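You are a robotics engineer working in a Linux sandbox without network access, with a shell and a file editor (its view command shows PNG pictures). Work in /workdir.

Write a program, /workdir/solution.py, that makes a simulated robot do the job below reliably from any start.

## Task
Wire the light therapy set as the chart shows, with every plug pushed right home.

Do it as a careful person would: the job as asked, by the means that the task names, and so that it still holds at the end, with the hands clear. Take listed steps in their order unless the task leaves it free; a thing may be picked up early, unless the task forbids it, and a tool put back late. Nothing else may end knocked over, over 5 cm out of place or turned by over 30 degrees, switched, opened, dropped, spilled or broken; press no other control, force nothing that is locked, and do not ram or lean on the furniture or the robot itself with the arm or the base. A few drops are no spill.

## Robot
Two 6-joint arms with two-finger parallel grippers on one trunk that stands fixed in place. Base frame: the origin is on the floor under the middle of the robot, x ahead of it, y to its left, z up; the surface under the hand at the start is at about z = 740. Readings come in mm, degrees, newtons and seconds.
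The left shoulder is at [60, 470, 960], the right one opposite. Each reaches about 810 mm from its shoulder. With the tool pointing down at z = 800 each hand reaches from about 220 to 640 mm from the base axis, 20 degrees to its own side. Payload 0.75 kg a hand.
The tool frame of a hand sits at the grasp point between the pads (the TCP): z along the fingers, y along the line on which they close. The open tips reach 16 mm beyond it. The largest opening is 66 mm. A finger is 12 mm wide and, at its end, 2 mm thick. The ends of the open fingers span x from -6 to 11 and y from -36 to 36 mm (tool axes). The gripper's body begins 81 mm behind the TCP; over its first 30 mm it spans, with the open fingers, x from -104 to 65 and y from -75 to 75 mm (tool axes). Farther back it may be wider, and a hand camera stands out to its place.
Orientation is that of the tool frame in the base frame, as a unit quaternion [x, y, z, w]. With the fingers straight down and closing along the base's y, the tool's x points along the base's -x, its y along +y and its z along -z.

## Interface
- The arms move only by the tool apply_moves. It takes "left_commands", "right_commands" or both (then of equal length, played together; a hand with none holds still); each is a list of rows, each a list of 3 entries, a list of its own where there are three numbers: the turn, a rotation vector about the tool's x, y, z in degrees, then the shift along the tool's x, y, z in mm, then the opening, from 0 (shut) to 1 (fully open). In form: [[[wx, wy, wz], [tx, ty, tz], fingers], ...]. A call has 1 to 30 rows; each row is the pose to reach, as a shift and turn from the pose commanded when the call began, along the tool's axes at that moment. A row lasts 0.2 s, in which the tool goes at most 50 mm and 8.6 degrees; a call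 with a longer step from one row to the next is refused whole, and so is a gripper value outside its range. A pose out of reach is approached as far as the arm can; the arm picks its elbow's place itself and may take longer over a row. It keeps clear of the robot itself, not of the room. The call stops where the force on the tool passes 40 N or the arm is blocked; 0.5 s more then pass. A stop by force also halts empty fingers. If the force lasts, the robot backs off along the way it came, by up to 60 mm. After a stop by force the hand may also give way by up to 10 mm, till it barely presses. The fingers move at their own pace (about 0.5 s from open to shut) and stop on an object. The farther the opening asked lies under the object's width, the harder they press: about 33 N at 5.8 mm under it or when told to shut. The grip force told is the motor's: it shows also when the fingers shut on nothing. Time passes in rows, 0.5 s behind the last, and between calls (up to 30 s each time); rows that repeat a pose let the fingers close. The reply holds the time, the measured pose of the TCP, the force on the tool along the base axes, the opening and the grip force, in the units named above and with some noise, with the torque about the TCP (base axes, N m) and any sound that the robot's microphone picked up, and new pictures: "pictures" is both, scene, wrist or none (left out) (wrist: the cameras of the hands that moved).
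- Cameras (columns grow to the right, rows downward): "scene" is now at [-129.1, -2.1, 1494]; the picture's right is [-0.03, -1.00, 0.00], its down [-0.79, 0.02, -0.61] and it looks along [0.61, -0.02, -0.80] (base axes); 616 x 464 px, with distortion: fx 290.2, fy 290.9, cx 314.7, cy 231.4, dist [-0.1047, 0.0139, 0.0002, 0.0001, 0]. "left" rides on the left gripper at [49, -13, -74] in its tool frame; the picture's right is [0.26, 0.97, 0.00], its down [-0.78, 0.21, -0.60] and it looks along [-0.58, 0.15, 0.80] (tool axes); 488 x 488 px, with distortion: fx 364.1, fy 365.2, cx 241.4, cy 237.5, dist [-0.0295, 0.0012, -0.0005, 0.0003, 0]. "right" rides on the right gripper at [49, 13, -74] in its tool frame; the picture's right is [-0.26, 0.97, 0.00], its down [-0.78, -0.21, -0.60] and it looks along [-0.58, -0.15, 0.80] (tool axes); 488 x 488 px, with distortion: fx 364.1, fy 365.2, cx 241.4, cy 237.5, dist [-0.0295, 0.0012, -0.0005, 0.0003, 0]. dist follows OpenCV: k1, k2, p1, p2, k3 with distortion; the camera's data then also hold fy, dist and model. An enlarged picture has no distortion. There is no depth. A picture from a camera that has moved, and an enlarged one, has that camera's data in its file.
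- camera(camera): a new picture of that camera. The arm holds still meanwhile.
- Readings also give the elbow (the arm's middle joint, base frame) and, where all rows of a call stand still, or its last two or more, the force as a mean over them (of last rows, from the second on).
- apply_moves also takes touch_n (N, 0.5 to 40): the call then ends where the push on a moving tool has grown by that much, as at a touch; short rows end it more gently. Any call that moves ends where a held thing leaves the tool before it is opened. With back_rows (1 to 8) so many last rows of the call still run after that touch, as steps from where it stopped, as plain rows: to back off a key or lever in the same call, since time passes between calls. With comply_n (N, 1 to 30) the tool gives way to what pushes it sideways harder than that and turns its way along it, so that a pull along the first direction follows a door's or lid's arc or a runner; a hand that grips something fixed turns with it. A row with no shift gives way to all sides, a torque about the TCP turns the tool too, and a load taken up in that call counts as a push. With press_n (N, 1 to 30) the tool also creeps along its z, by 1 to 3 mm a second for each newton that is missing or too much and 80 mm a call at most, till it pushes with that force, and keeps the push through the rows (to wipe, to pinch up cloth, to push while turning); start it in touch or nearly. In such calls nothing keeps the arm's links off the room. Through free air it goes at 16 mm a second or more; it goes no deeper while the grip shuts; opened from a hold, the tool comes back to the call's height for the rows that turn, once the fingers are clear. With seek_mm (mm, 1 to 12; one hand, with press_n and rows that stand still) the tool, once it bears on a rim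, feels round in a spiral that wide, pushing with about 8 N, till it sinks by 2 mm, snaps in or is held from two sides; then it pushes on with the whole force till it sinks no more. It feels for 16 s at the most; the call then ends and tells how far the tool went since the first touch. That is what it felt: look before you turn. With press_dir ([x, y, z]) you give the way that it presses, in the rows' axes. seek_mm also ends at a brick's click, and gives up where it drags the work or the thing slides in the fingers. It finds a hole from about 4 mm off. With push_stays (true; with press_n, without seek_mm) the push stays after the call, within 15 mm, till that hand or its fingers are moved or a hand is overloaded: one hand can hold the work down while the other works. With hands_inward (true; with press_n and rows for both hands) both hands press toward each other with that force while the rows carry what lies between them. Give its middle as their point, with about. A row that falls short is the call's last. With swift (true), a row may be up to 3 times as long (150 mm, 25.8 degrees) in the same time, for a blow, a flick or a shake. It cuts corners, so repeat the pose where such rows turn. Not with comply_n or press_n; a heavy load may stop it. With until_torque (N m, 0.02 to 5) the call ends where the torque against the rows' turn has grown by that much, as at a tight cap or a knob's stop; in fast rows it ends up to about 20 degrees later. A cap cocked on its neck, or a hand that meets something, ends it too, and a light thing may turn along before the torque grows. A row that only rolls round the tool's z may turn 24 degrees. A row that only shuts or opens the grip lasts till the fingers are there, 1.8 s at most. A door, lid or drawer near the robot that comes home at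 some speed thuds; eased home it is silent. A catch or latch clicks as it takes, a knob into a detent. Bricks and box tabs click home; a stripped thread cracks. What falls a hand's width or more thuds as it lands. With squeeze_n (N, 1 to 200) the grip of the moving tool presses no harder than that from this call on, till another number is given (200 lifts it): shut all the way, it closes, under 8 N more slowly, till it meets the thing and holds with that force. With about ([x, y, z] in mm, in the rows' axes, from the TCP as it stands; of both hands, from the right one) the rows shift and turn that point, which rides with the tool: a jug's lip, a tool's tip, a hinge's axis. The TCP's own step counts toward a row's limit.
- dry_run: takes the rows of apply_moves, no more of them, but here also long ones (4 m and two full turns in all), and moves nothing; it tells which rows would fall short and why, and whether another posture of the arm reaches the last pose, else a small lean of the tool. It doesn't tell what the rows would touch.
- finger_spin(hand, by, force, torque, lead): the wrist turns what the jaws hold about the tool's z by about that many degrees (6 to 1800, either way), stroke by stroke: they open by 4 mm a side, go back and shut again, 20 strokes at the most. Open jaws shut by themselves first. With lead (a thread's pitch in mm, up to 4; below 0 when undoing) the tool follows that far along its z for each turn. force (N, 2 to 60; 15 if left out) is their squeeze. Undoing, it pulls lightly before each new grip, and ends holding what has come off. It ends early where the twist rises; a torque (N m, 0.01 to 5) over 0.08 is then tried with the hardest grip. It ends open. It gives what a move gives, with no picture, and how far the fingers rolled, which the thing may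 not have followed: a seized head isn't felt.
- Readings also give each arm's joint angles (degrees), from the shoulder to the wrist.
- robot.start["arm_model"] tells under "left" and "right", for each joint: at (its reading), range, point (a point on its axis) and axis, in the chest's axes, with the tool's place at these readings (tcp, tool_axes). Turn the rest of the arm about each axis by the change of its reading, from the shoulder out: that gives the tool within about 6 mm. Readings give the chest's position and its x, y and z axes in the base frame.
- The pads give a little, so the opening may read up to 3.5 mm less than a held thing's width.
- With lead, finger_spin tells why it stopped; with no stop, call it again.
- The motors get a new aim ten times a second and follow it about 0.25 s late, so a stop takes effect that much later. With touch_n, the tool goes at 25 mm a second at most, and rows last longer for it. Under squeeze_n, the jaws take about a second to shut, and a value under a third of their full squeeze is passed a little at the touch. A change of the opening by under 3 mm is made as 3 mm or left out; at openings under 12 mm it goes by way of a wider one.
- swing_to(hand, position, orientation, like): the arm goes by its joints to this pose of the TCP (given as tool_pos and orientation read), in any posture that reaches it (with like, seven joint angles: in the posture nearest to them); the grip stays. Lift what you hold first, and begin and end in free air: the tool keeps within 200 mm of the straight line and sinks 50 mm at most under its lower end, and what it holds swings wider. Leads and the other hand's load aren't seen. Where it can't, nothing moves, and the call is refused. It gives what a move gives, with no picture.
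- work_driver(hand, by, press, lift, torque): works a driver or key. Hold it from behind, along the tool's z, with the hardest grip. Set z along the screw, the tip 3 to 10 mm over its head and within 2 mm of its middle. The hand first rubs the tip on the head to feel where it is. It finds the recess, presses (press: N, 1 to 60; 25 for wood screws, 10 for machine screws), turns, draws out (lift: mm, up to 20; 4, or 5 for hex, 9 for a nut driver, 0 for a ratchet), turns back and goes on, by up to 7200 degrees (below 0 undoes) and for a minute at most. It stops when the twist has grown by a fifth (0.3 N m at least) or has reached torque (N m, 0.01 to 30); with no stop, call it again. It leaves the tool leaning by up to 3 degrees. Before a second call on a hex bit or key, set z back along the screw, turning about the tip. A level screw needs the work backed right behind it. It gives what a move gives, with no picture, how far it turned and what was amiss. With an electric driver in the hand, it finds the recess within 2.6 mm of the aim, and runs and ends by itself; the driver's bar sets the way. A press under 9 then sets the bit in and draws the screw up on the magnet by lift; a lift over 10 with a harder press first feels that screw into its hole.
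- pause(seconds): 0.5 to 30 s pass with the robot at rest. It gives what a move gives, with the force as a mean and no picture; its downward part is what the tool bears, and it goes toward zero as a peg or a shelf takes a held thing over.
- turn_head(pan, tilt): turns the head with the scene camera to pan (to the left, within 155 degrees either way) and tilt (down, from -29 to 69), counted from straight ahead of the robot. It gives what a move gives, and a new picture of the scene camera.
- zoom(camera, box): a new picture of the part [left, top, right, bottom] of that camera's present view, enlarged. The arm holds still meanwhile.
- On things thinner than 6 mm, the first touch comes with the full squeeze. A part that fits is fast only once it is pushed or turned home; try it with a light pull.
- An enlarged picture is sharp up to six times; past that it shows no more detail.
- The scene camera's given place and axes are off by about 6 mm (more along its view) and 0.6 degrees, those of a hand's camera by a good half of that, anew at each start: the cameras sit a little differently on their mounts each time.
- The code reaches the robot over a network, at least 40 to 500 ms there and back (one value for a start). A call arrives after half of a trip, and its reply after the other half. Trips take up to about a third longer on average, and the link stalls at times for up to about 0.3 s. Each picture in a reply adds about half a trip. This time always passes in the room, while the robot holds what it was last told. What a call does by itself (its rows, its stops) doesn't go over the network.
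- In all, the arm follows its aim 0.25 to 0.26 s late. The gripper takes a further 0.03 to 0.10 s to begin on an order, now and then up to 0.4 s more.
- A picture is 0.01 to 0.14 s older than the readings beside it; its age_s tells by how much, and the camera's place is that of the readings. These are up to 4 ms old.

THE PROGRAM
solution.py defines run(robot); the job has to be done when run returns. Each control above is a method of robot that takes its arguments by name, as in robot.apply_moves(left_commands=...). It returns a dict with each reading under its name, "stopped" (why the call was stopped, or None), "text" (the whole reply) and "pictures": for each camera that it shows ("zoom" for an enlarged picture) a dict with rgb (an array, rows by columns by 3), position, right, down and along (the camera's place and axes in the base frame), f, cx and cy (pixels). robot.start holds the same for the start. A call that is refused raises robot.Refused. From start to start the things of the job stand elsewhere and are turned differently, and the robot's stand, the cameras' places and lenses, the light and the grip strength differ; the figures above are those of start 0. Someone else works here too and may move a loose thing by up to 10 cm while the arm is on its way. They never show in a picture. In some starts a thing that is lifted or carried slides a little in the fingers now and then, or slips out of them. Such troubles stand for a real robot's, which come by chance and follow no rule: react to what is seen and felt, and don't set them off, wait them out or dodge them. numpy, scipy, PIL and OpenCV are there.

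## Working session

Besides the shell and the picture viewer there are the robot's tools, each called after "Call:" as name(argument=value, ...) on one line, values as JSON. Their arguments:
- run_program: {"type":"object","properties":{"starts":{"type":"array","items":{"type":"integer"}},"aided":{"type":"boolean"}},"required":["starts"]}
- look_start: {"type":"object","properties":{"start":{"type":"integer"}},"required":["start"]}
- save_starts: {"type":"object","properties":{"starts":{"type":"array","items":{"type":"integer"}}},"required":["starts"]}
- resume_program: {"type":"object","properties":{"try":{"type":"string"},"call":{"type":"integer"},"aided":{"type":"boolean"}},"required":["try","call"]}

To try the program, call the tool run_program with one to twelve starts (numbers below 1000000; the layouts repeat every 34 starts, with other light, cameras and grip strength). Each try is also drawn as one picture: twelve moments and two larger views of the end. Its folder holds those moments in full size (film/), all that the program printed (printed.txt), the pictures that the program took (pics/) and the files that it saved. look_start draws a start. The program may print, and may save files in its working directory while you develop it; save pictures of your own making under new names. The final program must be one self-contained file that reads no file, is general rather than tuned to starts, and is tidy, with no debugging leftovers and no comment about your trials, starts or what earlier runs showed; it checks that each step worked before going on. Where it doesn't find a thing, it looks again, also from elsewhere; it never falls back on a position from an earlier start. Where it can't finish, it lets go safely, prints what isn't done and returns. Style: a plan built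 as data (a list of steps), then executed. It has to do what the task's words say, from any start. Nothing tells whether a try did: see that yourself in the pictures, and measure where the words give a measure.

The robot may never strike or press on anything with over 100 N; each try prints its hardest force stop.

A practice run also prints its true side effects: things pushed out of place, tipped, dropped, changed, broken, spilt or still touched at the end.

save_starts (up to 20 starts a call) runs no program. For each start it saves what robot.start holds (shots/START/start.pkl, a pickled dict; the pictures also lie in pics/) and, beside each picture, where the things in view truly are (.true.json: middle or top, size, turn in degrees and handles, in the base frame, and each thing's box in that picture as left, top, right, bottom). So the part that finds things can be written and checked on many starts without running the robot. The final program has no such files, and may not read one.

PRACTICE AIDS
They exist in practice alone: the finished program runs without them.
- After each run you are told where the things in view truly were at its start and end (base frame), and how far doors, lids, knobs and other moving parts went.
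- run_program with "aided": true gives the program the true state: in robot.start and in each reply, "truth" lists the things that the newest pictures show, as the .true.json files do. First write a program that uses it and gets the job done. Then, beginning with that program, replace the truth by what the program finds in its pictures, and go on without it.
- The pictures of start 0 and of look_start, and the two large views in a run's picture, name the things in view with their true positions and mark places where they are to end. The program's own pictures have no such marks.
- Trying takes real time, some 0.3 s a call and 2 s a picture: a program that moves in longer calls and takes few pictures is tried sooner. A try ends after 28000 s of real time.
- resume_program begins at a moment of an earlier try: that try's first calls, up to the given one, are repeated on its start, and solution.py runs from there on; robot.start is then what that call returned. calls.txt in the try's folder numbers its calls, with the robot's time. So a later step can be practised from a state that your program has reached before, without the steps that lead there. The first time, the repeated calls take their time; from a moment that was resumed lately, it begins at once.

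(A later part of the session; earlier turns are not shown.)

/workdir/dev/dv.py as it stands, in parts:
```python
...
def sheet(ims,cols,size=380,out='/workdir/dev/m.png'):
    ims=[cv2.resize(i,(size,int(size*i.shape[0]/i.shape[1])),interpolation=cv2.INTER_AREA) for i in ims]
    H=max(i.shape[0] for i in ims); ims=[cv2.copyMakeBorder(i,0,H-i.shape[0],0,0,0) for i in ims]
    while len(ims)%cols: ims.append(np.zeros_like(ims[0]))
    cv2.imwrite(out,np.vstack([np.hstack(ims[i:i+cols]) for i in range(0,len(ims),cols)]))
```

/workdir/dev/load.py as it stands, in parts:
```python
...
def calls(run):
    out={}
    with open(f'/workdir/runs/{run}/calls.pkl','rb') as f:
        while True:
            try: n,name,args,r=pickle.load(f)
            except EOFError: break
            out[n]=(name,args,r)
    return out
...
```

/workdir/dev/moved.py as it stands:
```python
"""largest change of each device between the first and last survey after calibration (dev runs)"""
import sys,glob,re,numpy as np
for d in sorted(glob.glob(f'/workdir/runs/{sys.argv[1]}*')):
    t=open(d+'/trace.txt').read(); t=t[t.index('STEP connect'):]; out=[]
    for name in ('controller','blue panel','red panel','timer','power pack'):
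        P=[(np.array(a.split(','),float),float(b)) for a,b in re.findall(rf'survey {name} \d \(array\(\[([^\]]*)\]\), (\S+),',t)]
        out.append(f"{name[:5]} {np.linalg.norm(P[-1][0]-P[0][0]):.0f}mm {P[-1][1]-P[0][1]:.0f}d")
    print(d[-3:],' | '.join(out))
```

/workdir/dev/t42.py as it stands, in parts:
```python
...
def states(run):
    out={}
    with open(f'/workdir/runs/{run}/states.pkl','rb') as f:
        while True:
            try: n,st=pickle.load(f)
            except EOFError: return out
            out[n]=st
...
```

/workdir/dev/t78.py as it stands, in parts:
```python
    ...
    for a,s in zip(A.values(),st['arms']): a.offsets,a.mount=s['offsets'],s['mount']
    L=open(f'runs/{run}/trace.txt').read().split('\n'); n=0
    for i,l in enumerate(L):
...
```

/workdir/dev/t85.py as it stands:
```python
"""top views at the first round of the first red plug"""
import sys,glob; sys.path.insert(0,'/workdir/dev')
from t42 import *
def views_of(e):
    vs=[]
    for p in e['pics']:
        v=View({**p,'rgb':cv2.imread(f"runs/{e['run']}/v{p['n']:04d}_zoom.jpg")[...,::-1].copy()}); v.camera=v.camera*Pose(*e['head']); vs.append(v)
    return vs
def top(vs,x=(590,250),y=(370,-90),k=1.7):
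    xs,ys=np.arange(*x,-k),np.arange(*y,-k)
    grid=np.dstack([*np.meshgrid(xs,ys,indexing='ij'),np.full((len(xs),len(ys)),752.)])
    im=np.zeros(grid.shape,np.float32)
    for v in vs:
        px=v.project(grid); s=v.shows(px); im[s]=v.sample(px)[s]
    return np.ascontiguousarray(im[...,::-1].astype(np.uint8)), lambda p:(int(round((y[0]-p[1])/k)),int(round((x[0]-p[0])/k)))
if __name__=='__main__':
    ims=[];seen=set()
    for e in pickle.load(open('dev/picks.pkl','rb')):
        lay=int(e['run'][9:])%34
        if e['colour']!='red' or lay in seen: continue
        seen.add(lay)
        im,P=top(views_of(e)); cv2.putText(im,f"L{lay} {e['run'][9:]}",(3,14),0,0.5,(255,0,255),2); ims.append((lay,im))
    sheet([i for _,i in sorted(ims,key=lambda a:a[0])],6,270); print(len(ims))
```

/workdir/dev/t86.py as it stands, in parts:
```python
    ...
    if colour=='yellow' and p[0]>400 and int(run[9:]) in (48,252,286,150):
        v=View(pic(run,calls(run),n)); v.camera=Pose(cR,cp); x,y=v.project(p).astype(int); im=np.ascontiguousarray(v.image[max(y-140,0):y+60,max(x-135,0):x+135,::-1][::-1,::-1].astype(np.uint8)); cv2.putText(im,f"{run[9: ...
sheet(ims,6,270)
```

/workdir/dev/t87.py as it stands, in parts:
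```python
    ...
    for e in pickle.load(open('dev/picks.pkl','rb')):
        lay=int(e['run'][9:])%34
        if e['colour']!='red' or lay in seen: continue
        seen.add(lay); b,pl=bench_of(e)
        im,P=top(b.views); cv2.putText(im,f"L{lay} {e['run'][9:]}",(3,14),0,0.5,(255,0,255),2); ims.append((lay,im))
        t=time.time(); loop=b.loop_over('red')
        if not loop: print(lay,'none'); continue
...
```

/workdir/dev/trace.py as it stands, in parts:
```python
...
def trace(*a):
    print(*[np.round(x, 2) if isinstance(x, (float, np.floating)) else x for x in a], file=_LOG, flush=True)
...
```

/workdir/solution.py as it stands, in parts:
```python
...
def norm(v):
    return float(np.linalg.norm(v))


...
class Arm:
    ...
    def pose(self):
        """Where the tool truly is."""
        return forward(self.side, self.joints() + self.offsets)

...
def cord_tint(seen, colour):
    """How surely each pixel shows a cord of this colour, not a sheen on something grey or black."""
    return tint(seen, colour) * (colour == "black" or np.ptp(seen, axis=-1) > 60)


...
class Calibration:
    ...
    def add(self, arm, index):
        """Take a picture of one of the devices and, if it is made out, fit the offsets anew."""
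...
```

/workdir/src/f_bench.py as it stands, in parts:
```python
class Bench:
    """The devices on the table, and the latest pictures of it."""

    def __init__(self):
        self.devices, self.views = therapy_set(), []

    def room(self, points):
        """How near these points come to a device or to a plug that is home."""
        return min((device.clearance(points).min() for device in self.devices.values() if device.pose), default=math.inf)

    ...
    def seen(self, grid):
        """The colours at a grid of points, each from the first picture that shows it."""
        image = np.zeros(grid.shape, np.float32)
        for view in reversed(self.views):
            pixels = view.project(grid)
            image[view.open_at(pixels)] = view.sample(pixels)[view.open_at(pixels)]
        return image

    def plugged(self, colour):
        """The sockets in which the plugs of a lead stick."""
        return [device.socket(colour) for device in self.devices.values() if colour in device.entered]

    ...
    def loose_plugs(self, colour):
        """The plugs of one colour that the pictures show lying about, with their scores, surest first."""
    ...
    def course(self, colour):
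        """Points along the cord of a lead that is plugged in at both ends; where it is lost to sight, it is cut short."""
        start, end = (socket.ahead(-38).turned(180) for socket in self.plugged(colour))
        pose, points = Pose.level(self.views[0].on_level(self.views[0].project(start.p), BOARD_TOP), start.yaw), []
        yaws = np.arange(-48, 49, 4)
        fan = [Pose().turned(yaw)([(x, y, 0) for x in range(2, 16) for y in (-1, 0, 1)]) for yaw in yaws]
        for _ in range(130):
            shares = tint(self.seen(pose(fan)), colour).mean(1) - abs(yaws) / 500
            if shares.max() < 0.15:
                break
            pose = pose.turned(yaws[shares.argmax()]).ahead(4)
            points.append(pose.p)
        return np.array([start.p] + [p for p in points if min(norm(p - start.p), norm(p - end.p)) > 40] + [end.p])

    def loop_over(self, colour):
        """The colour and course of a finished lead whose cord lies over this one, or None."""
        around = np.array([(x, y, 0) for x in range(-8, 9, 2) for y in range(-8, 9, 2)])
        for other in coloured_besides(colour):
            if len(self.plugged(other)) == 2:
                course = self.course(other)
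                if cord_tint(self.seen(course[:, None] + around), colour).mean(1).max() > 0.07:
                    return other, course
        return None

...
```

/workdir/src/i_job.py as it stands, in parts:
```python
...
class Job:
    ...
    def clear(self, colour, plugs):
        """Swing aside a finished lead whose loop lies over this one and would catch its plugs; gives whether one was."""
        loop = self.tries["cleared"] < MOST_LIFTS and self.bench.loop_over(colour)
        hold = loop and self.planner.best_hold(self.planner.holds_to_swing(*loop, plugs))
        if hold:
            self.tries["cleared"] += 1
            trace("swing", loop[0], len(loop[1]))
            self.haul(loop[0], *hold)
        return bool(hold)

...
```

```bash
cd /workdir && python3 - <<'EOF'
def sub(path,a,b):
    s=open(path).read(); assert s.count(a)==1,(path,a,s.count(a)); open(path,'w').write(s.replace(a,b))
sub('src/f_bench.py','''at both ends; where it is lost to sight, it is cut short."""''','''at both ends, or None if it can't be followed all the way."""''')
sub('src/f_bench.py','''        return np.array([start.p] + [p for p in points''','''        if norm(pose.p - end.p) > 50:
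            return None
        return np.array([start.p] + [p for p in points''')
sub('src/f_bench.py','''    def loop_over(self, colour):
        """The colour and course of a finished lead whose cord lies over this one, or None."""''','''    def loop_over(self, colour, plugs):
        """The colour and course of a finished lead whose cord lies over this one near its loose plugs, or None."""''')
sub('src/f_bench.py','''            if len(self.plugged(other)) == 2:
                course = self.course(other)
                if cord_tint(self.seen(course[:, None] + around), colour).mean(1).max() > 0.07:
                    return other, course
''','''            if len(self.plugged(other)) == 2 and (course := self.course(other)) is not None:
                crosses = cord_tint(self.seen(course[:, None] + around), colour).mean(1) > 0.07
                if (cdist(course[crosses], [plug.p for plug in plugs]) < 130).any():
                    return other, course
''')
sub('src/i_job.py','self.bench.loop_over(colour)','self.bench.loop_over(colour, plugs)')
sub('dev/t87.py',"t=time.time(); loop=b.loop_over('red')","t=time.time(); loop=b.loop_over('red',[p for _,p in b.loose_plugs('red')])")
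sub('dev/t87.py',"lay=int(e['run'][9:])%34\n        if e['colour']!='red' or lay in seen: continue\n        seen.add(lay)","lay=int(e['run'][9:])%34\n        if e['colour']!='red' or e['run'] in seen: continue\n        seen.add(e['run'])")
EOF
python3 dev/t87.py | awk '{print $1,$2,$3,$5,$6,$7}' | tr '\n' ';'; sh dev/build.sh; python3 dev/names.py solution.py | tail -5; cp -r src dev/src_039
```

```text
32 blue 446 2 4 ('left',;25 blue 454 2 9 ('left',;6 blue 457 2 9 ('left',;10 blue 450 2 11 ('left',;11 blue 452 2 16 ('left',;19 blue 448 2 9 ('left',;2 blue 450 2 13 ('left',;4 blue 450 2 13 ('left',;7 blue 442 2 10 ('left',;15 blue 448 2 5 ('left',;17 blue 449 2 4 ('left',;20 blue 445 1 11 ('left',;15 blue 446 2 9 ('left',;32 blue 449 2 3 ('left',;14 blue 454 2 8 ('left',;16 blue 453 2 13 ('left',;18 blue 454 2 21 ('left',;21 blue 452 2 9 ('left',;28 blue 446 1 11 ('left',;33 blue 451 2 9 ('left',;0 blue 451 2 13 ('left',;12 blue 451 2 6 ('left',;24 blue 447 2 18 ('left',;12 blue 454 2 7 ('left',;13 blue 452 2 8 ('right',;14 blue 458 1 4 ('left',;20 blue 446 2 10 ('left',;22 blue 450 2 15 ('right',;24 blue 441 2 14 ('left',;25 blue 449 2 6 ('left',;29 blue 448 2 8 ('left',;30 blue 451 2 17 ('left',;31 blue 454 2 16 ('left',;32 blue 448 2 7 ('left',;33 blue 453 2 9 ('left',;12 blue 452 2 6 ('left',;14 blue 457 2 4 ('left',;20 blue 445 2 12 ('left',;21 blue 455 2 11 ('left',;22 blue 441 2 9 ('right',;24 blue 440 2 16 ('left',;25 blue 442 2 8 ('left',;29 blue 446 1 9 ('left',;30 blue 453 2 16 ('left',;31 blue 454 2 18 ('left',;32 blue 444 2 5 ('left',;33 blue 453 2 9 ('left',;4 blue 445 2 15 ('left',;6 blue 446 1 6 ('left',;14 none    ;17 blue 447 2 3 ('left',;20 blue 445 2 8 ('left',;21 blue 451 1 14 ('left',;22 blue 450 2 12 ('right',;24 blue 448 2 17 ('left',;25 blue 453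 2 7 ('left',;32 blue 450 2 3 ('left',;33 blue 453 2 9 ('left',;22 blue 447 2 15 ('right',;undefined set()
unused {'run'} set()
foreign attrs ['LinAlgError', 'Refused', 'T', '__name__', '_replace', 'action', 'all', 'any', 'append', 'argmax', 'argmin', 'arguments', 'as_matrix', 'as_quat', 'as_rotvec', 'astype', 'cholesky', 'copy', 'discard', 'from_matrix', 'from_quat', 'get', 'inv', 'items', 'join', 'max', 'mean', 'min', 'pitch', 'pop', 'product', 'ravel', 'reshape', 'round', 'rounds', 'split', 'splitlines', 'start', 'startswith', 'sum', 'suppress', 'svd', 'tolist', 'update', 'vital', 'x']
```

Call:
run_program(starts=[292,286,276,225,260,100,93,85,148,149,83,67])

```text
start 292: the program ran to its end; ended at 1248 s after 721 calls; force stops 0; side effects: none; picture: runs/039_start292/film.png
truly, at the start (base frame, mm): red lead middle [316.0, 232.0, 752.0]; red plug middle [300.0, 88.0, 756.0], turned -54.0 degrees; red plug middle [342.0, 89.0, 756.0], turned -4.0 degrees; yellow lead middle [330.0, -155.0, 752.0]; yellow plug middle [304.0, -20.0, 756.0], turned -173.0 degrees; yellow plug middle [346.0, -19.0, 756.0], turned -164.0 degrees; black lead middle [400.0, 236.0, 752.0]; black plug middle [383.0, 101.0, 756.0], turned -28.0 degrees; black plug middle [425.0, 103.0, 756.0], turned -90.0 degrees; blue lead middle [413.0, -152.0, 752.0]; blue plug middle [388.0, -9.0, 756.0], turned -3.0 degrees; blue plug middle [429.0, -8.0, 756.0], turned -171.0 degrees; lead board middle [365.0, 40.0, 744.0], turned -88.0 degrees; blue light panel middle [578.0, 222.0, 813.0], turned -85.0 degrees; light controller middle [585.0, 16.0, 782.0], turned -82.0 degrees
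truly, at the end (base frame, mm): red lead middle [402.0, -167.0, 757.0]; red plug middle [546.0, -211.0, 770.0], turned 94.0 degrees; red plug middle [533.0, -73.0, 770.0], turned -79.0 degrees; yellow lead middle [501.0, -182.0, 754.0]; yellow plug middle [516.0, -24.0, 770.0], turned -81.0 degrees; yellow plug middle [561.0, -325.0, 770.0], turned -105.0 degrees; black lead middle [433.0, 215.0, 756.0]; black plug middle [496.0, 79.0, 770.0], turned -76.0 degrees; black plug middle [584.0, 346.0, 770.0], turned -59.0 degrees; blue lead middle [418.0, 78.0, 775.0]; blue plug middle [532.0, 218.0, 770.0], turned 96.0 degrees; blue plug middle [515.0, 29.0, 770.0], turned 102.0 degrees
All eight plugs are home.

start 286: the program ran to its end; ended at 1272 s after 691 calls; force stops 0; side effects: none; picture: runs/039_start286/film.png
truly, at the start (base frame, mm): red lead middle [314.0, 169.0, 752.0]; red plug middle [295.0, 25.0, 756.0], turned -55.0 degrees; red plug middle [337.0, 25.0, 756.0], turned -5.0 degrees; yellow lead middle [320.0, -219.0, 752.0]; yellow plug middle [297.0, -84.0, 756.0], turned -174.0 degrees; yellow plug middle [339.0, -83.0, 756.0], turned -165.0 degrees; black lead middle [398.0, 170.0, 752.0]; black plug middle [379.0, 36.0, 756.0], turned -29.0 degrees; black plug middle [421.0, 37.0, 756.0], turned -91.0 degrees; blue lead middle [404.0, -217.0, 752.0]; blue plug middle [381.0, -74.0, 756.0], turned -5.0 degrees; blue plug middle [423.0, -73.0, 756.0], turned -172.0 degrees; lead board middle [359.0, -24.0, 744.0], turned -89.0 degrees; red light panel middle [584.0, -202.0, 813.0], turned -86.0 degrees; light controller middle [569.0, -6.0, 782.0], turned -93.0 degrees; blue light panel middle [562.0, 199.0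, 813.0], turned -78.0 degrees
truly, at the end (base frame, mm): red lead middle [382.0, -162.0, 757.0]; red plug middle [537.0, -206.0, 770.0], turned 94.0 degrees; red plug middle [502.0, -80.0, 770.0], turned 85.0 degrees; yellow lead middle [431.0, -189.0, 757.0]; yellow plug middle [496.0, -28.0, 770.0], turned -93.0 degrees; yellow plug middle [573.0, -341.0, 770.0], turned -106.0 degrees; black lead middle [393.0, 218.0, 760.0]; black plug middle [498.0, 76.0, 770.0], turned 59.0 degrees; black plug middle [499.0, 329.0, 770.0], turned -70.0 degrees; blue lead middle [392.0, 141.0, 767.0]; blue plug middle [516.0, 189.0, 770.0], turned 108.0 degrees; blue plug middle [507.0, 23.0, 770.0], turned 88.0 degrees; power pack middle [562.0, 345.0, 771.0], turned -76.0 degrees; blue light panel middle [562.0, 199.0, 813.0], turned -78.0 degrees
All eight plugs are home.

start 276: the program ran to its end; ended at 1065 s after 650 calls; force stops 0; side effects: none; picture: runs/039_start276/film.png
truly, at the start (base frame, mm): red lead middle [318.0, 282.0, 752.0]; red plug middle [296.0, 138.0, 756.0], turned -56.0 degrees; red plug middle [337.0, 138.0, 756.0], turned -6.0 degrees; yellow lead middle [314.0, -106.0, 752.0]; yellow plug middle [294.0, 30.0, 756.0], turned -175.0 degrees; yellow plug middle [336.0, 30.0, 756.0], turned -167.0 degrees; black lead middle [402.0, 281.0, 752.0]; black plug middle [380.0, 147.0, 756.0], turned -31.0 degrees; black plug middle [422.0, 147.0, 756.0], turned -93.0 degrees; blue lead middle [398.0, -107.0, 752.0]; blue plug middle [379.0, 37.0, 756.0], turned -6.0 degrees; blue plug middle [420.0, 37.0, 756.0], turned -173.0 degrees; lead board middle [358.0, 87.0, 744.0], turned -91.0 degrees; blue light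 panel middle [599.0, 250.0, 813.0], turned -99.0 degrees; red light panel middle [567.0, -134.0, 813.0], turned -102.0 degrees; light controller middle [586.0, 55.0, 782.0], turned -89.0 degrees
truly, at the end (base frame, mm): red lead middle [381.0, -71.0, 757.0]; red plug middle [521.0, -125.0, 770.0], turned 78.0 degrees; red plug middle [524.0, -23.0, 770.0], turned -78.0 degrees; yellow lead middle [489.0, -128.0, 754.0]; yellow plug middle [514.0, 28.0, 770.0], turned 93.0 degrees; yellow plug middle [535.0, -273.0, 770.0], turned -104.0 degrees; black lead middle [432.0, 276.0, 756.0]; black plug middle [511.0, 133.0, 770.0], turned -82.0 degrees; black plug middle [575.0, 411.0, 770.0], turned -64.0 degrees; blue lead middle [409.0, 203.0, 769.0]; blue plug middle [553.0, 258.0, 770.0], turned 82.0 degrees; blue plug middle [522.0, 80.0, 770.0], turned -97.0 degrees; session timer middle [589.0, -285.0, 782.0], turned -102.0 degrees; lead board middle [358.0, 87.0, 744.0], turned -91.0 degrees
All eight plugs are home.

start 225: the program ran to its end; ended at 1124 s after 625 calls; force stops 0; side effects: none; picture: runs/039_start225/film.png
truly, at the start (base frame, mm): red lead middle [311.0, 211.0, 752.0]; red plug middle [297.0, 67.0, 756.0], turned -53.0 degrees; red plug middle [339.0, 69.0, 756.0], turned -3.0 degrees; yellow lead middle [331.0, -176.0, 752.0]; yellow plug middle [303.0, -41.0, 756.0], turned -172.0 degrees; yellow plug middle [345.0, -39.0, 756.0], turned -163.0 degrees; black lead middle [395.0, 216.0, 752.0]; black plug middle [381.0, 81.0, 756.0], turned -27.0 degrees; black plug middle [423.0, 84.0, 756.0], turned -89.0 degrees; blue lead middle [415.0, -171.0, 752.0]; blue plug middle [387.0, -29.0, 756.0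], turned -2.0 degrees; blue plug middle [428.0, -27.0, 756.0], turned -170.0 degrees; lead board middle [363.0, 20.0, 744.0], turned -87.0 degrees; light controller middle [584.0, 18.0, 782.0], turned -79.0 degrees; blue light panel middle [600.0, 221.0, 813.0], turned -75.0 degrees; red light panel middle [567.0, -193.0, 813.0], turned -84.0 degrees
truly, at the end (base frame, mm): red lead middle [388.0, -142.0, 757.0]; red plug middle [520.0, -198.0, 770.0], turned -79.0 degrees; red plug middle [536.0, -70.0, 770.0], turned -82.0 degrees; yellow lead middle [486.0, -182.0, 755.0]; yellow plug middle [518.0, -21.0, 770.0], turned -81.0 degrees; yellow plug middle [534.0, -329.0, 770.0], turned -111.0 degrees; black lead middle [408.0, 223.0, 756.0]; black plug middle [496.0, 82.0, 770.0], turned -76.0 degrees; black plug middle [538.0, 369.0, 770.0], turned -72.0 degrees; blue lead middle [410.0, 142.0, 772.0]; blue plug middle [555.0, 210.0, 770.0], turned 105.0 degrees; blue plug middle [516.0, 32.0, 770.0], turned -80.0 degrees; session timer middle [585.0, -348.0, 782.0], turned -110.0 degrees; power pack middle [601.0, 383.0, 771.0], turned -78.0 degrees; red light panel middle [566.0, -193.0, 813.0], turned -84.0 degrees
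All eight plugs are home.

start 260: the program ran to its end; ended at 1170 s after 619 calls; force stops 0; side effects: none; picture: runs/039_start260/film.png
truly, at the start (base frame, mm): red lead middle [306.0, 182.0, 752.0]; red plug middle [293.0, 38.0, 756.0], turned -53.0 degrees; red plug middle [335.0, 40.0, 756.0], turned -3.0 degrees; yellow lead middle [327.0, -205.0, 752.0]; yellow plug middle [299.0, -70.0, 756.0], turned -172.0 degrees; yellow plug middle [341.0, -68.0, 756.0], turned -163.0 degrees; black lead middle [390.0, 187.0, 752.0]; black plug middle [376.0, 52.0, 756.0], turned -27.0 degrees; black plug middle [418.0, 55.0, 756.0], turned -89.0 degrees; blue lead middle [411.0, -200.0, 752.0]; blue plug middle [383.0, -58.0, 756.0], turned -2.0 degrees; blue plug middle [424.0, -55.0, 756.0], turned -170.0 degrees; lead board middle [359.0, -9.0, 744.0], turned -87.0 degrees; blue light panel middle [572.0, 175.0, 813.0], turned -59.0 degrees; red light panel middle [593.0, -265.0, 813.0], turned -97.0 degrees
truly, at the end (base frame, mm): red lead middle [398.0, -205.0, 757.0]; red plug middle [547.0, -259.0, 770.0], turned 82.0 degrees; red plug middle [526.0, -128.0, 770.0], turned 92.0 degrees; yellow lead middle [501.0, -247.0, 756.0]; yellow plug middle [518.0, -76.0, 770.0], turned -119.0 degrees; yellow plug middle [539.0, -399.0, 770.0], turned -85.0 degrees; black lead middle [411.0, 170.0, 756.0]; black plug middle [516.0, 28.0, 770.0], turned -87.0 degrees; black plug middle [532.0, 308.0, 770.0], turned -85.0 degrees; blue lead middle [416.0, 3.0, 757.0]; blue plug middle [532.0, 152.0, 770.0], turned 121.0 degrees; blue plug middle [526.0, -24.0, 770.0], turned -91.0 degrees; session timer middle [594.0, -393.0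, 782.0], turned -84.0 degrees; red light panel middle [593.0, -265.0, 813.0], turned -97.0 degrees; power pack middle [596.0, 310.0, 771.0], turned -89.0 degrees
All eight plugs are home.

start 100: the program ran to its end; ended at 3334 s after 2222 calls; force stops 0; side effects: glow blue tipped; glow blue was pushed out of place; picture: runs/039_start100/film.png
truly, at the start (base frame, mm): red lead middle [322.0, 101.0, 752.0]; red plug middle [302.0, -43.0, 756.0], turned -55.0 degrees; red plug middle [343.0, -42.0, 756.0], turned -5.0 degrees; yellow lead middle [324.0, -286.0, 752.0]; yellow plug middle [302.0, -151.0, 756.0], turned -174.0 degrees; yellow plug middle [344.0, -150.0, 756.0], turned -166.0 degrees; black lead middle [406.0, 102.0, 752.0]; black plug middle [386.0, -32.0, 756.0], turned -30.0 degrees; black plug middle [428.0, -31.0, 756.0], turned -92.0 degrees; blue lead middle [408.0, -286.0, 752.0]; blue plug middle [386.0, -142.0, 756.0], turned -5.0 degrees; blue plug middle [428.0, -142.0, 756.0], turned -172.0 degrees; session timer middle [602.0, -445.0, 782.0], turned -96.0 degrees; red light panel middle [593.0, -302.0, 813.0], turned -96.0 degrees; blue light panel middle [562.0, 116.0, 813.0], turned -82.0 degrees; lead board middle [365.0, -92.0, 744.0], turned -90.0 degrees
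truly, at the end (base frame, mm): red lead middle [190.0, 94.0, 752.0]; red plug middle [199.0, -50.0, 757.0], turned -45.0 degrees; red plug middle [238.0, -43.0, 757.0], turned -24.0 degrees; yellow lead middle [436.0, -151.0, 768.0]; yellow plug middle [380.0, 45.0, 770.0], turned -102.0 degrees; yellow plug middle [553.0, -373.0, 770.0], turned -148.0 degrees; black lead middle [347.0, 278.0, 755.0]; black plug middle [394.0, 149.0, 769.0], turned 75.0 degrees; black plug middle [499.0, 262.0, 769.0], turned -50.0 degrees; blue lead middle [275.0, 235.0, 845.0]; blue plug middle [319.0, 299.0, 829.0], turned -7.0 degrees; blue plug middle [396.0, 95.0, 770.0], turned -101.0 degrees; blue light panel middle [361.0, 289.0, 782.0], turned -103.0 degrees; power pack middle [564.0, 276.0, 771.0], turned -74.0 degrees; lead board middle [271.0, -86.0, 744.0], turned -77.0 degrees; session timer middle [584.0, -418.0, 782.0], turned -145.0 degrees
Not done: black plug home in the power pack (the blue panel can't be found); blue plug home in the blue panel (the blue panel can't be found); red plug home in the red panel (the blue panel can't be found); red plug home in the controller (the blue panel can't be found)

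start 93: the program ran to its end; ended at 999 s after 628 calls; force stops 0; side effects: none; picture: runs/039_start93/film.png
truly, at the start (base frame, mm): red lead middle [323.0, 244.0, 752.0]; red plug middle [302.0, 100.0, 756.0], turned -76.0 degrees; red plug middle [344.0, 100.0, 756.0], turned -6.0 degrees; yellow lead middle [323.0, -144.0, 752.0]; yellow plug middle [302.0, -8.0, 756.0], turned -174.0 degrees; yellow plug middle [344.0, -8.0, 756.0], turned -167.0 degrees; black lead middle [407.0, 244.0, 752.0]; black plug middle [386.0, 110.0, 756.0], turned -31.0 degrees; black plug middle [428.0, 110.0, 756.0], turned -110.0 degrees; blue lead middle [407.0, -144.0, 752.0]; blue plug middle [386.0, 0.0, 756.0], turned -5.0 degrees; blue plug middle [428.0, 0.0, 756.0], turned -172.0 degrees; lead board middle [365.0, 50.0, 744.0], turned -90.0 degrees; red light panel middle [571.0, -146.0, 813.0], turned -85.0 degrees; light controller middle [577.0, 60.0, 782.0], turned -76.0 degrees; session timer middle [575.0, -320.0, 782.0], turned -94.0 degrees
truly, at the end (base frame, mm): red lead middle [389.0, -102.0, 757.0]; red plug middle [524.0, -150.0, 770.0], turned 90.0 degrees; red plug middle [533.0, -31.0, 770.0], turned -78.0 degrees; yellow lead middle [482.0, -165.0, 756.0]; yellow plug middle [513.0, 17.0, 770.0], turned -76.0 degrees; yellow plug middle [521.0, -316.0, 770.0], turned 87.0 degrees; black lead middle [400.0, 249.0, 756.0]; black plug middle [486.0, 118.0, 770.0], turned -73.0 degrees; black plug middle [535.0, 390.0, 770.0], turned -68.0 degrees; blue lead middle [393.0, 169.0, 759.0]; blue plug middle [518.0, 248.0, 770.0], turned 118.0 degrees; blue plug middle [508.0, 70.0, 770.0], turned 105.0 degrees;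 blue light panel middle [559.0, 269.0, 813.0], turned -63.0 degrees; session timer middle [575.0, -320.0, 782.0], turned -94.0 degrees; power pack middle [595.0, 412.0, 771.0], turned -70.0 degrees
All eight plugs are home.

start 85: the program ran to its end; ended at 1189 s after 639 calls; force stops 0; side effects: none; picture: runs/039_start85/film.png
truly, at the start (base frame, mm): red lead middle [332.0, 206.0, 752.0]; red plug middle [304.0, 63.0, 756.0], turned -58.0 degrees; red plug middle [346.0, 61.0, 756.0], turned -8.0 degrees; yellow lead middle [315.0, -181.0, 752.0]; yellow plug middle [300.0, -45.0, 756.0], turned -177.0 degrees; yellow plug middle [342.0, -47.0, 756.0], turned -168.0 degrees; black lead middle [416.0, 203.0, 752.0]; black plug middle [389.0, 70.0, 756.0], turned -33.0 degrees; black plug middle [431.0, 68.0, 756.0], turned -95.0 degrees; blue lead middle [399.0, -185.0, 752.0]; blue plug middle [384.0, -40.0, 756.0], turned -8.0 degrees; blue plug middle [426.0, -42.0, 756.0], turned -175.0 degrees; lead board middle [365.0, 11.0, 744.0], turned -92.0 degrees; blue light panel middle [564.0, 213.0, 813.0], turned -88.0 degrees; red light panel middle [579.0, -195.0, 813.0], turned -69.0 degrees; light controller middle [582.0, 14.0, 782.0], turned -82.0 degrees
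truly, at the end (base frame, mm): red lead middle [397.0, -169.0, 757.0]; red plug middle [536.0, -212.0, 770.0], turned -69.0 degrees; red plug middle [529.0, -72.0, 770.0], turned -80.0 degrees; yellow lead middle [511.0, -194.0, 760.0]; yellow plug middle [514.0, -22.0, 770.0], turned -83.0 degrees; yellow plug middle [555.0, -344.0, 770.0], turned -91.0 degrees; black lead middle [429.0, 224.0, 756.0]; black plug middle [497.0, 82.0, 770.0], turned -80.0 degrees; black plug middle [577.0, 357.0, 770.0], turned -70.0 degrees; blue lead middle [425.0, 188.0, 773.0]; blue plug middle [517.0, 240.0, 770.0], turned 70.0 degrees; blue plug middle [515.0, 31.0, 770.0], turned -83.0 degrees; blue light panel middle [561.0, 225.0, 813.0], turned -109.0 degrees; session timer middle [610.0, -344.0, 782.0], turned -90.0 degrees
All eight plugs are home.

start 148: the program ran to its end; ended at 1154 s after 618 calls; force stops 0; side effects: none; picture: runs/039_start148/film.png
truly, at the start (base frame, mm): red lead middle [314.0, 183.0, 752.0]; red plug middle [294.0, 39.0, 756.0], turned -55.0 degrees; red plug middle [335.0, 39.0, 756.0], turned -5.0 degrees; yellow lead middle [316.0, -205.0, 752.0]; yellow plug middle [294.0, -69.0, 756.0], turned -174.0 degrees; yellow plug middle [336.0, -69.0, 756.0], turned -166.0 degrees; black lead middle [398.0, 184.0, 752.0]; black plug middle [377.0, 50.0, 756.0], turned -30.0 degrees; black plug middle [419.0, 50.0, 756.0], turned -92.0 degrees; blue lead middle [400.0, -204.0, 752.0]; blue plug middle [378.0, -60.0, 756.0], turned -5.0 degrees; blue plug middle [420.0, -60.0, 756.0], turned -172.0 degrees; lead board middle [357.0, -10.0, 744.0], turned -90.0 degrees; red light panel middle [567.0, -215.0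, 813.0], turned -91.0 degrees; light controller middle [590.0, 0.0, 782.0], turned -90.0 degrees; blue light panel middle [560.0, 218.0, 813.0], turned -71.0 degrees
truly, at the end (base frame, mm): red lead middle [383.0, -146.0, 757.0]; red plug middle [520.0, -214.0, 770.0], turned 88.0 degrees; red plug middle [526.0, -78.0, 770.0], turned -86.0 degrees; yellow lead middle [479.0, -190.0, 761.0]; yellow plug middle [518.0, -26.0, 770.0], turned -90.0 degrees; yellow plug middle [532.0, -337.0, 770.0], turned -89.0 degrees; black lead middle [395.0, 208.0, 756.0]; black plug middle [516.0, 78.0, 770.0], turned 62.0 degrees; black plug middle [503.0, 358.0, 770.0], turned -65.0 degrees; blue lead middle [423.0, 161.0, 758.0]; blue plug middle [515.0, 203.0, 770.0], turned 109.0 degrees; blue plug middle [526.0, 26.0, 770.0], turned 90.0 degrees; power pack middle [563.0, 379.0, 771.0], turned -70.0 degrees; session timer middle [586.0, -336.0, 782.0], turned -88.0 degrees; blue light panel middle [559.0, 218.0, 813.0], turned -71.0 degrees; red light panel middle [567.0, -215.0, 813.0], turned -91.0 degrees
All eight plugs are home.

start 149: the program ran to its end; ended at 1299 s after 703 calls; force stops 0; side effects: none; picture: runs/039_start149/film.png
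truly, at the start (base frame, mm): red lead middle [328.0, 167.0, 752.0]; red plug middle [304.0, 23.0, 756.0], turned -57.0 degrees; red plug middle [346.0, 23.0, 756.0], turned -7.0 degrees; yellow lead middle [320.0, -221.0, 752.0]; yellow plug middle [301.0, -85.0, 756.0], turned -176.0 degrees; yellow plug middle [344.0, -86.0, 756.0], turned -167.0 degrees; black lead middle [412.0, 165.0, 752.0]; black plug middle [388.0, 32.0, 756.0], turned -32.0 degrees; black plug middle [430.0, 31.0, 756.0], turned -93.0 degrees; blue lead middle [404.0, -222.0, 752.0]; blue plug middle [386.0, -78.0, 756.0], turned -7.0 degrees; blue plug middle [428.0, -79.0, 756.0], turned -174.0 degrees; lead board middle [366.0, -28.0, 744.0], turned -91.0 degrees; blue light panel middle [570.0, 101.0, 813.0], turned -72.0 degrees; red light panel middle [568.0, -314.0, 813.0], turned -111.0 degrees; light controller middle [592.0, -115.0, 782.0], turned -96.0 degrees
truly, at the end (base frame, mm): red lead middle [386.0, -247.0, 757.0]; red plug middle [524.0, -298.0, 770.0], turned 69.0 degrees; red plug middle [520.0, -186.0, 770.0], turned 28.0 degrees; yellow lead middle [494.0, -305.0, 756.0]; yellow plug middle [517.0, -133.0, 770.0], turned -97.0 degrees; yellow plug middle [541.0, -473.0, 770.0], turned -90.0 degrees; black lead middle [428.0, 110.0, 756.0]; black plug middle [527.0, -29.0, 770.0], turned -95.0 degrees; black plug middle [557.0, 247.0, 770.0], turned -72.0 degrees; blue lead middle [416.0, -61.0, 763.0]; blue plug middle [525.0, 87.0, 770.0], turned 108.0 degrees; blue plug middle [531.0, -82.0, 770.0], turned -105.0 degrees; red light panel middle [568.0, -314.0, 813.0], turned -111.0 degrees; session timer middle [596.0, -472.0, 782.0], turned -89.0 degrees
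All eight plugs are home.

start 83: the program ran to its end; ended at 1341 s after 665 calls; force stops 0; side effects: none; picture: runs/039_start83/film.png
truly, at the start (base frame, mm): red lead middle [324.0, 235.0, 752.0]; red plug middle [302.0, 92.0, 756.0], turned -56.0 degrees; red plug middle [344.0, 92.0, 756.0], turned -6.0 degrees; yellow lead middle [321.0, -152.0, 752.0]; yellow plug middle [301.0, -16.0, 756.0], turned -175.0 degrees; yellow plug middle [343.0, -17.0, 756.0], turned -167.0 degrees; black lead middle [408.0, 235.0, 752.0]; black plug middle [386.0, 101.0, 756.0], turned -31.0 degrees; black plug middle [428.0, 101.0, 756.0], turned -93.0 degrees; blue lead middle [405.0, -153.0, 752.0]; blue plug middle [385.0, -9.0, 756.0], turned -6.0 degrees; blue plug middle [427.0, -9.0, 756.0], turned -173.0 degrees; lead board middle [364.0, 41.0, 744.0], turned -90.0 degrees; blue light panel middle [562.0, 203.0, 813.0], turned -75.0 degrees; light controller middle [576.0, 2.0, 782.0], turned -93.0 degrees; red light panel middle [575.0, -200.0, 813.0], turned -72.0 degrees
truly, at the end (base frame, mm): red lead middle [384.0, -165.0, 756.0]; red plug middle [531.0, -214.0, 770.0], turned 104.0 degrees; red plug middle [509.0, -72.0, 770.0], turned -71.0 degrees; yellow lead middle [485.0, -203.0, 756.0]; yellow plug middle [503.0, -21.0, 770.0], turned -93.0 degrees; yellow plug middle [565.0, -346.0, 770.0], turned -101.0 degrees; black lead middle [413.0, 228.0, 756.0]; black plug middle [506.0, 84.0, 770.0], turned 37.0 degrees; black plug middle [548.0, 354.0, 770.0], turned -83.0 degrees; blue lead middle [427.0, 193.0, 770.0]; blue plug middle [512.0, 218.0, 770.0], turned 83.0 degrees; blue plug middle [514.0, 31.0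, 770.0], turned 88.0 degrees; blue light panel middle [559.0, 214.0, 813.0], turned -95.0 degrees
All eight plugs are home.

start 67: the program ran to its end; ended at 1218 s after 658 calls; force stops 0; side effects: none; picture: runs/039_start67/film.png
truly, at the start (base frame, mm): red lead middle [340.0, 205.0, 752.0]; red plug middle [308.0, 63.0, 756.0], turned -60.0 degrees; red plug middle [349.0, 60.0, 756.0], turned -10.0 degrees; yellow lead middle [309.0, -182.0, 752.0]; yellow plug middle [299.0, -45.0, 756.0], turned -179.0 degrees; yellow plug middle [341.0, -48.0, 756.0], turned -171.0 degrees; black lead middle [424.0, 198.0, 752.0]; black plug middle [392.0, 67.0, 756.0], turned -35.0 degrees; black plug middle [434.0, 63.0, 756.0], turned -97.0 degrees; blue lead middle [393.0, -188.0, 752.0]; blue plug middle [384.0, -43.0, 756.0], turned -10.0 degrees; blue plug middle [425.0, -47.0, 756.0], turned -177.0 degrees; lead board middle [367.0, 8.0, 744.0], turned -95.0 degrees; light controller middle [573.0, 13.0, 782.0], turned -86.0 degrees; blue light panel middle [592.0, 206.0, 813.0], turned -77.0 degrees
truly, at the end (base frame, mm): red lead middle [393.0, -128.0, 756.0]; red plug middle [544.0, -170.0, 770.0], turned 69.0 degrees; red plug middle [514.0, -69.0, 770.0], turned -81.0 degrees; yellow lead middle [484.0, -185.0, 756.0]; yellow plug middle [503.0, -18.0, 770.0], turned -86.0 degrees; yellow plug middle [569.0, -340.0, 770.0], turned -92.0 degrees; black lead middle [403.0, 229.0, 756.0]; black plug middle [493.0, 86.0, 770.0], turned -81.0 degrees; black plug middle [536.0, 368.0, 770.0], turned -21.0 degrees; blue lead middle [425.0, 164.0, 761.0]; blue plug middle [546.0, 196.0, 770.0], turned 104.0 degrees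; blue plug middle [507.0, 34.0, 770.0], turned -87.0 degrees; power pack middle [594.0, 396.0, 771.0], turned -64.0 degrees
All eight plugs are home.
```

```bash
cd /workdir && cp dev/final_033.py solution.py; python3 dev/moved.py 039; for d in runs/039_*; do echo "== $d"; grep -E "^(SETBACK|swing|haul|cord width)" $d/trace.txt | cut -c1-110 | uniq -c | head -22; done
```

```text
100 contr 216mm -9d | blue  220mm -17d | red p 0mm 0d | timer 58mm -49d | power 6mm -5d
148 contr 0mm -0d | blue  1mm -0d | red p 0mm 0d | timer 2mm -1d | power 0mm -0d
149 contr 0mm 0d | blue  1mm -0d | red p 0mm 0d | timer 0mm -0d | power 0mm 0d
225 contr 0mm 0d | blue  1mm -0d | red p 1mm 0d | timer 0mm 0d | power 0mm 0d
260 contr 0mm 0d | blue  0mm 0d | red p 0mm 0d | timer 2mm -1d | power 0mm 0d
276 contr 0mm 0d | blue  0mm -0d | red p 1mm 1d | timer 0mm 0d | power 0mm 0d
286 contr 0mm 0d | blue  0mm -0d | red p 0mm 0d | timer 1mm -1d | power 0mm -0d
292 contr 4mm 2d | blue  0mm -0d | red p 0mm 0d | timer 1mm -1d | power 1mm -0d
t67 contr 0mm 0d | blue  0mm -0d | red p 1mm 0d | timer 0mm 0d | power 0mm 0d
t83 contr 0mm 0d | blue  27mm -21d | red p 0mm 0d | timer 0mm -0d | power 0mm 0d
t85 contr 0mm 0d | blue  27mm -21d | red p 0mm 0d | timer 0mm -0d | power 0mm -0d
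t93 contr 0mm 0d | blue  1mm 0d | red p 1mm 0d | timer 0mm -0d | power 5mm 3d
== runs/039_start100
      1 swing blue 94
      1 haul left [296.92  12.64 742.  ] -90.0 0 [123.08 107.36   0.  ]
      2 cord width 3.7
      1 swing blue 93
      1 haul left [389.12  39.49 751.  ] -20.0 0 [ 50.88 170.51  -0.  ]
      1 cord width 8.7
      1 cord width 3.7
     66 SETBACK the blue panel can't be found
== runs/039_start148
      1 swing blue 95
      1 haul left [317.3  120.44 751.  ] -160.0 0 [132.7  129.56  -0.  ]
      1 SETBACK the blue cord can't be taken where it seemed to lie
      1 swing blue 95
      1 haul left [317.3  120.44 751.  ] -160.0 0 [132.7  129.56  -0.  ]
      2 cord width 2.9
== runs/039_start149
      1 swing blue 95
      1 haul right [348.72 -52.4  751.  ] 160.0 0 [ 111.28 -147.6    -0.  ]
      2 cord width 3.8
      2 SETBACK the red plug lies out of this grip's reach
      1 haul left [357.18  28.14 751.  ] -40.0 0 [-41.74   3.1    0.  ]
      2 cord width 6.7
== runs/039_start225
      1 swing blue 95
      1 haul left [315.81 122.04 751.  ] -60.0 0 [154.19  77.96  -0.  ]
      2 cord width 3.1
== runs/039_start260
      1 swing blue 94
      1 haul right [351.72 -30.21 751.  ] 160.0 0 [ 118.28 -109.79   -0.  ]
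      2 cord width 3.5
== runs/039_start276
      1 swing blue 93
      1 haul left [354.71 228.78 751.  ] -170.0 0 [135.29 101.22  -0.  ]
      1 SETBACK the blue cord can't be taken where it seemed to lie
      1 swing blue 93
      1 haul left [314.32 199.9  751.  ] 80.0 0 [145.68  70.1   -0.  ]
      1 cord width 3.8
      1 cord width 3.2
== runs/039_start286
      1 haul right [414.69 -43.5  751.  ] 20.0 0 [-73.5  -61.71   0.  ]
      2 cord width 3.1
      1 swing blue 96
      1 haul left [286.33 121.4  742.  ] 70.0 0 [133.67 108.6    0.  ]
      2 cord width 3.6
      1 swing blue 93
      1 haul left [371.17 146.87 751.  ] -30.0 0 [ 58.83 133.13  -0.  ]
      1 cord width 3.8
      1 cord width 4.6
      1 swing blue 92
      1 haul left [321.8  166.59 751.  ] -70.0 0 [98.2  43.41 -0.  ]
      2 cord width 2.5
== runs/039_start292
      1 swing blue 94
      1 haul left [323.3  156.83 751.  ] -150.0 0 [126.7   93.17  -0.  ]
      1 SETBACK the blue cord can't be taken where it seemed to lie
      1 swing blue 94
      1 haul left [362.2 167.3 751. ] -160.0 0 [117.8 122.7  -0. ]
      1 SETBACK the blue cord can't be taken where it seemed to lie
      1 swing blue 93
      1 haul left [362.2 167.3 751. ] -160.0 0 [117.8 122.7  -0. ]
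      1 SETBACK the blue cord can't be taken where it seemed to lie
      1 SETBACK a cord holds the red plug back
      1 haul left [362.98 -10.97 751.  ] 100.0 -20 [81.58 29.07  0.  ]
      2 cord width 3.8
      1 SETBACK the blue cord had to be lifted off the red plug first
      1 haul left [382.08  23.37 751.  ] -40.0 0 [60.53 66.33  0.  ]
      2 cord width 2.5
      1 SETBACK the blue cord had to be lifted off the red plug first
      1 haul left [389.19  62.73 751.  ] -40.0 0 [63.59 62.01  0.  ]
      2 cord width 0.0
      1 SETBACK the blue cord had to be lifted off the red plug first
== runs/039_start67
      1 swing blue 95
      1 haul left [350.23 163.19 751.  ] -10.0 20 [139.77 106.81  -0.  ]
      1 SETBACK the blue cord can't be taken where it seemed to lie
      1 swing blue 95
      1 haul left [350.23 163.19 751.  ] -10.0 20 [139.77 106.81  -0.  ]
      2 cord width 3.6
      1 swing blue 95
      1 haul left [405.58 230.51 751.  ] -170.0 0 [94.42 59.49 -0.  ]
      1 SETBACK the blue cord can't be taken where it seemed to lie
      1 haul left [406.4  103.49 751.  ] -50.0 0 [74.78 42.55  0.  ]
      2 cord width 3.8
      1 SETBACK the blue cord had to be lifted off the red plug first
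== runs/039_start83
      1 swing blue 93
      1 haul left [369.67 146.33 751.  ] -170.0 0 [ 70.33 113.67  -0.  ]
      2 cord width 3.4
      1 swing blue 94
      1 haul left [377.15 215.15 751.  ] 40.0 0 [62.85 54.85 -0.  ]
      1 cord width 8.7
      1 cord width 0.0
      1 swing blue 97
      1 haul left [395.1  245.07 751.  ] 40.0 0 [74.9  64.93 -0.  ]
      2 cord width 0.0
== runs/039_start85
      1 swing blue 95
      1 haul left [399.59 183.23 751.  ] 30.0 20 [70.41 86.77 -0.  ]
      1 cord width 2.9
      1 cord width 3.2
      1 swing blue 99
      1 haul left [407.07 222.12 751.  ] 40.0 0 [72.93 97.88 -0.  ]
      1 cord width 13.0
      1 cord width 0.0
== runs/039_start93
      1 swing blue 95
      1 haul left [335.27 172.02 751.  ] -170.0 0 [104.73 127.98  -0.  ]
      1 cord width 3.7
      1 cord width 3.5
      1 swing blue 95
      1 haul left [339.76 166.07 751.  ] -40.0 0 [100.24  43.93  -0.  ]
      1 SETBACK the blue cord can't be taken where it seemed to lie
      1 swing blue 94
      1 haul left [339.76 166.07 751.  ] -40.0 0 [100.24  43.93  -0.  ]
      1 SETBACK the blue cord can't be taken where it seemed to lie
```

```bash
cd /workdir && cat > dev/t92.py <<'EOF'
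"""python3 dev/t92.py PREFIX: top views of the surveys while red is being worked on"""
from t85 import *
ims=[]; cols=int(sys.argv[2]) if len(sys.argv)>2 else 6
for run in sorted(os.path.basename(r) for r in glob.glob(f'/workdir/runs/{sys.argv[1]}*')):
    C=calls(run); S=states(run); t=open(f'runs/{run}/trace.txt').read(); row=[]
    for m in re.finditer(r"STEP connect \('([\w ]+)', 'red', '\w+'\) (\d+) (.*?)(?=STEP)",t,re.S):
        n=int(m[2]); zs=[k for k in C if k>n and C[k][0]=='zoom' and C[k][1]['camera']=='scene'][:3]
        im,P=top(views_of(dict(run=run,head=S[n]['head'],pics=[{**C[k][2]['pictures']['zoom'],'n':k} for k in zs])),y=(400,-200),k=2.2)
        cv2.putText(im,f"{run[9:]} {n}",(3,14),0,0.5,(255,0,255),2)
        for h in re.finditer(r"haul \w+ \[([^\]]*)\] \S+ \S+ \[([^\]]*)\]",m[3]):
            a,b=(np.array(x.split(),float) for x in h.groups()); cv2.arrowedLine(im,P(a),P(a+b),(0,160,0),1,tipLength=.1)
        row.append(im)
    ims+=(row+[row[0]*0]*cols)[:cols]
sheet(ims,cols,268)
EOF
python3 dev/t92.py 039
```

```text
(no output)
```

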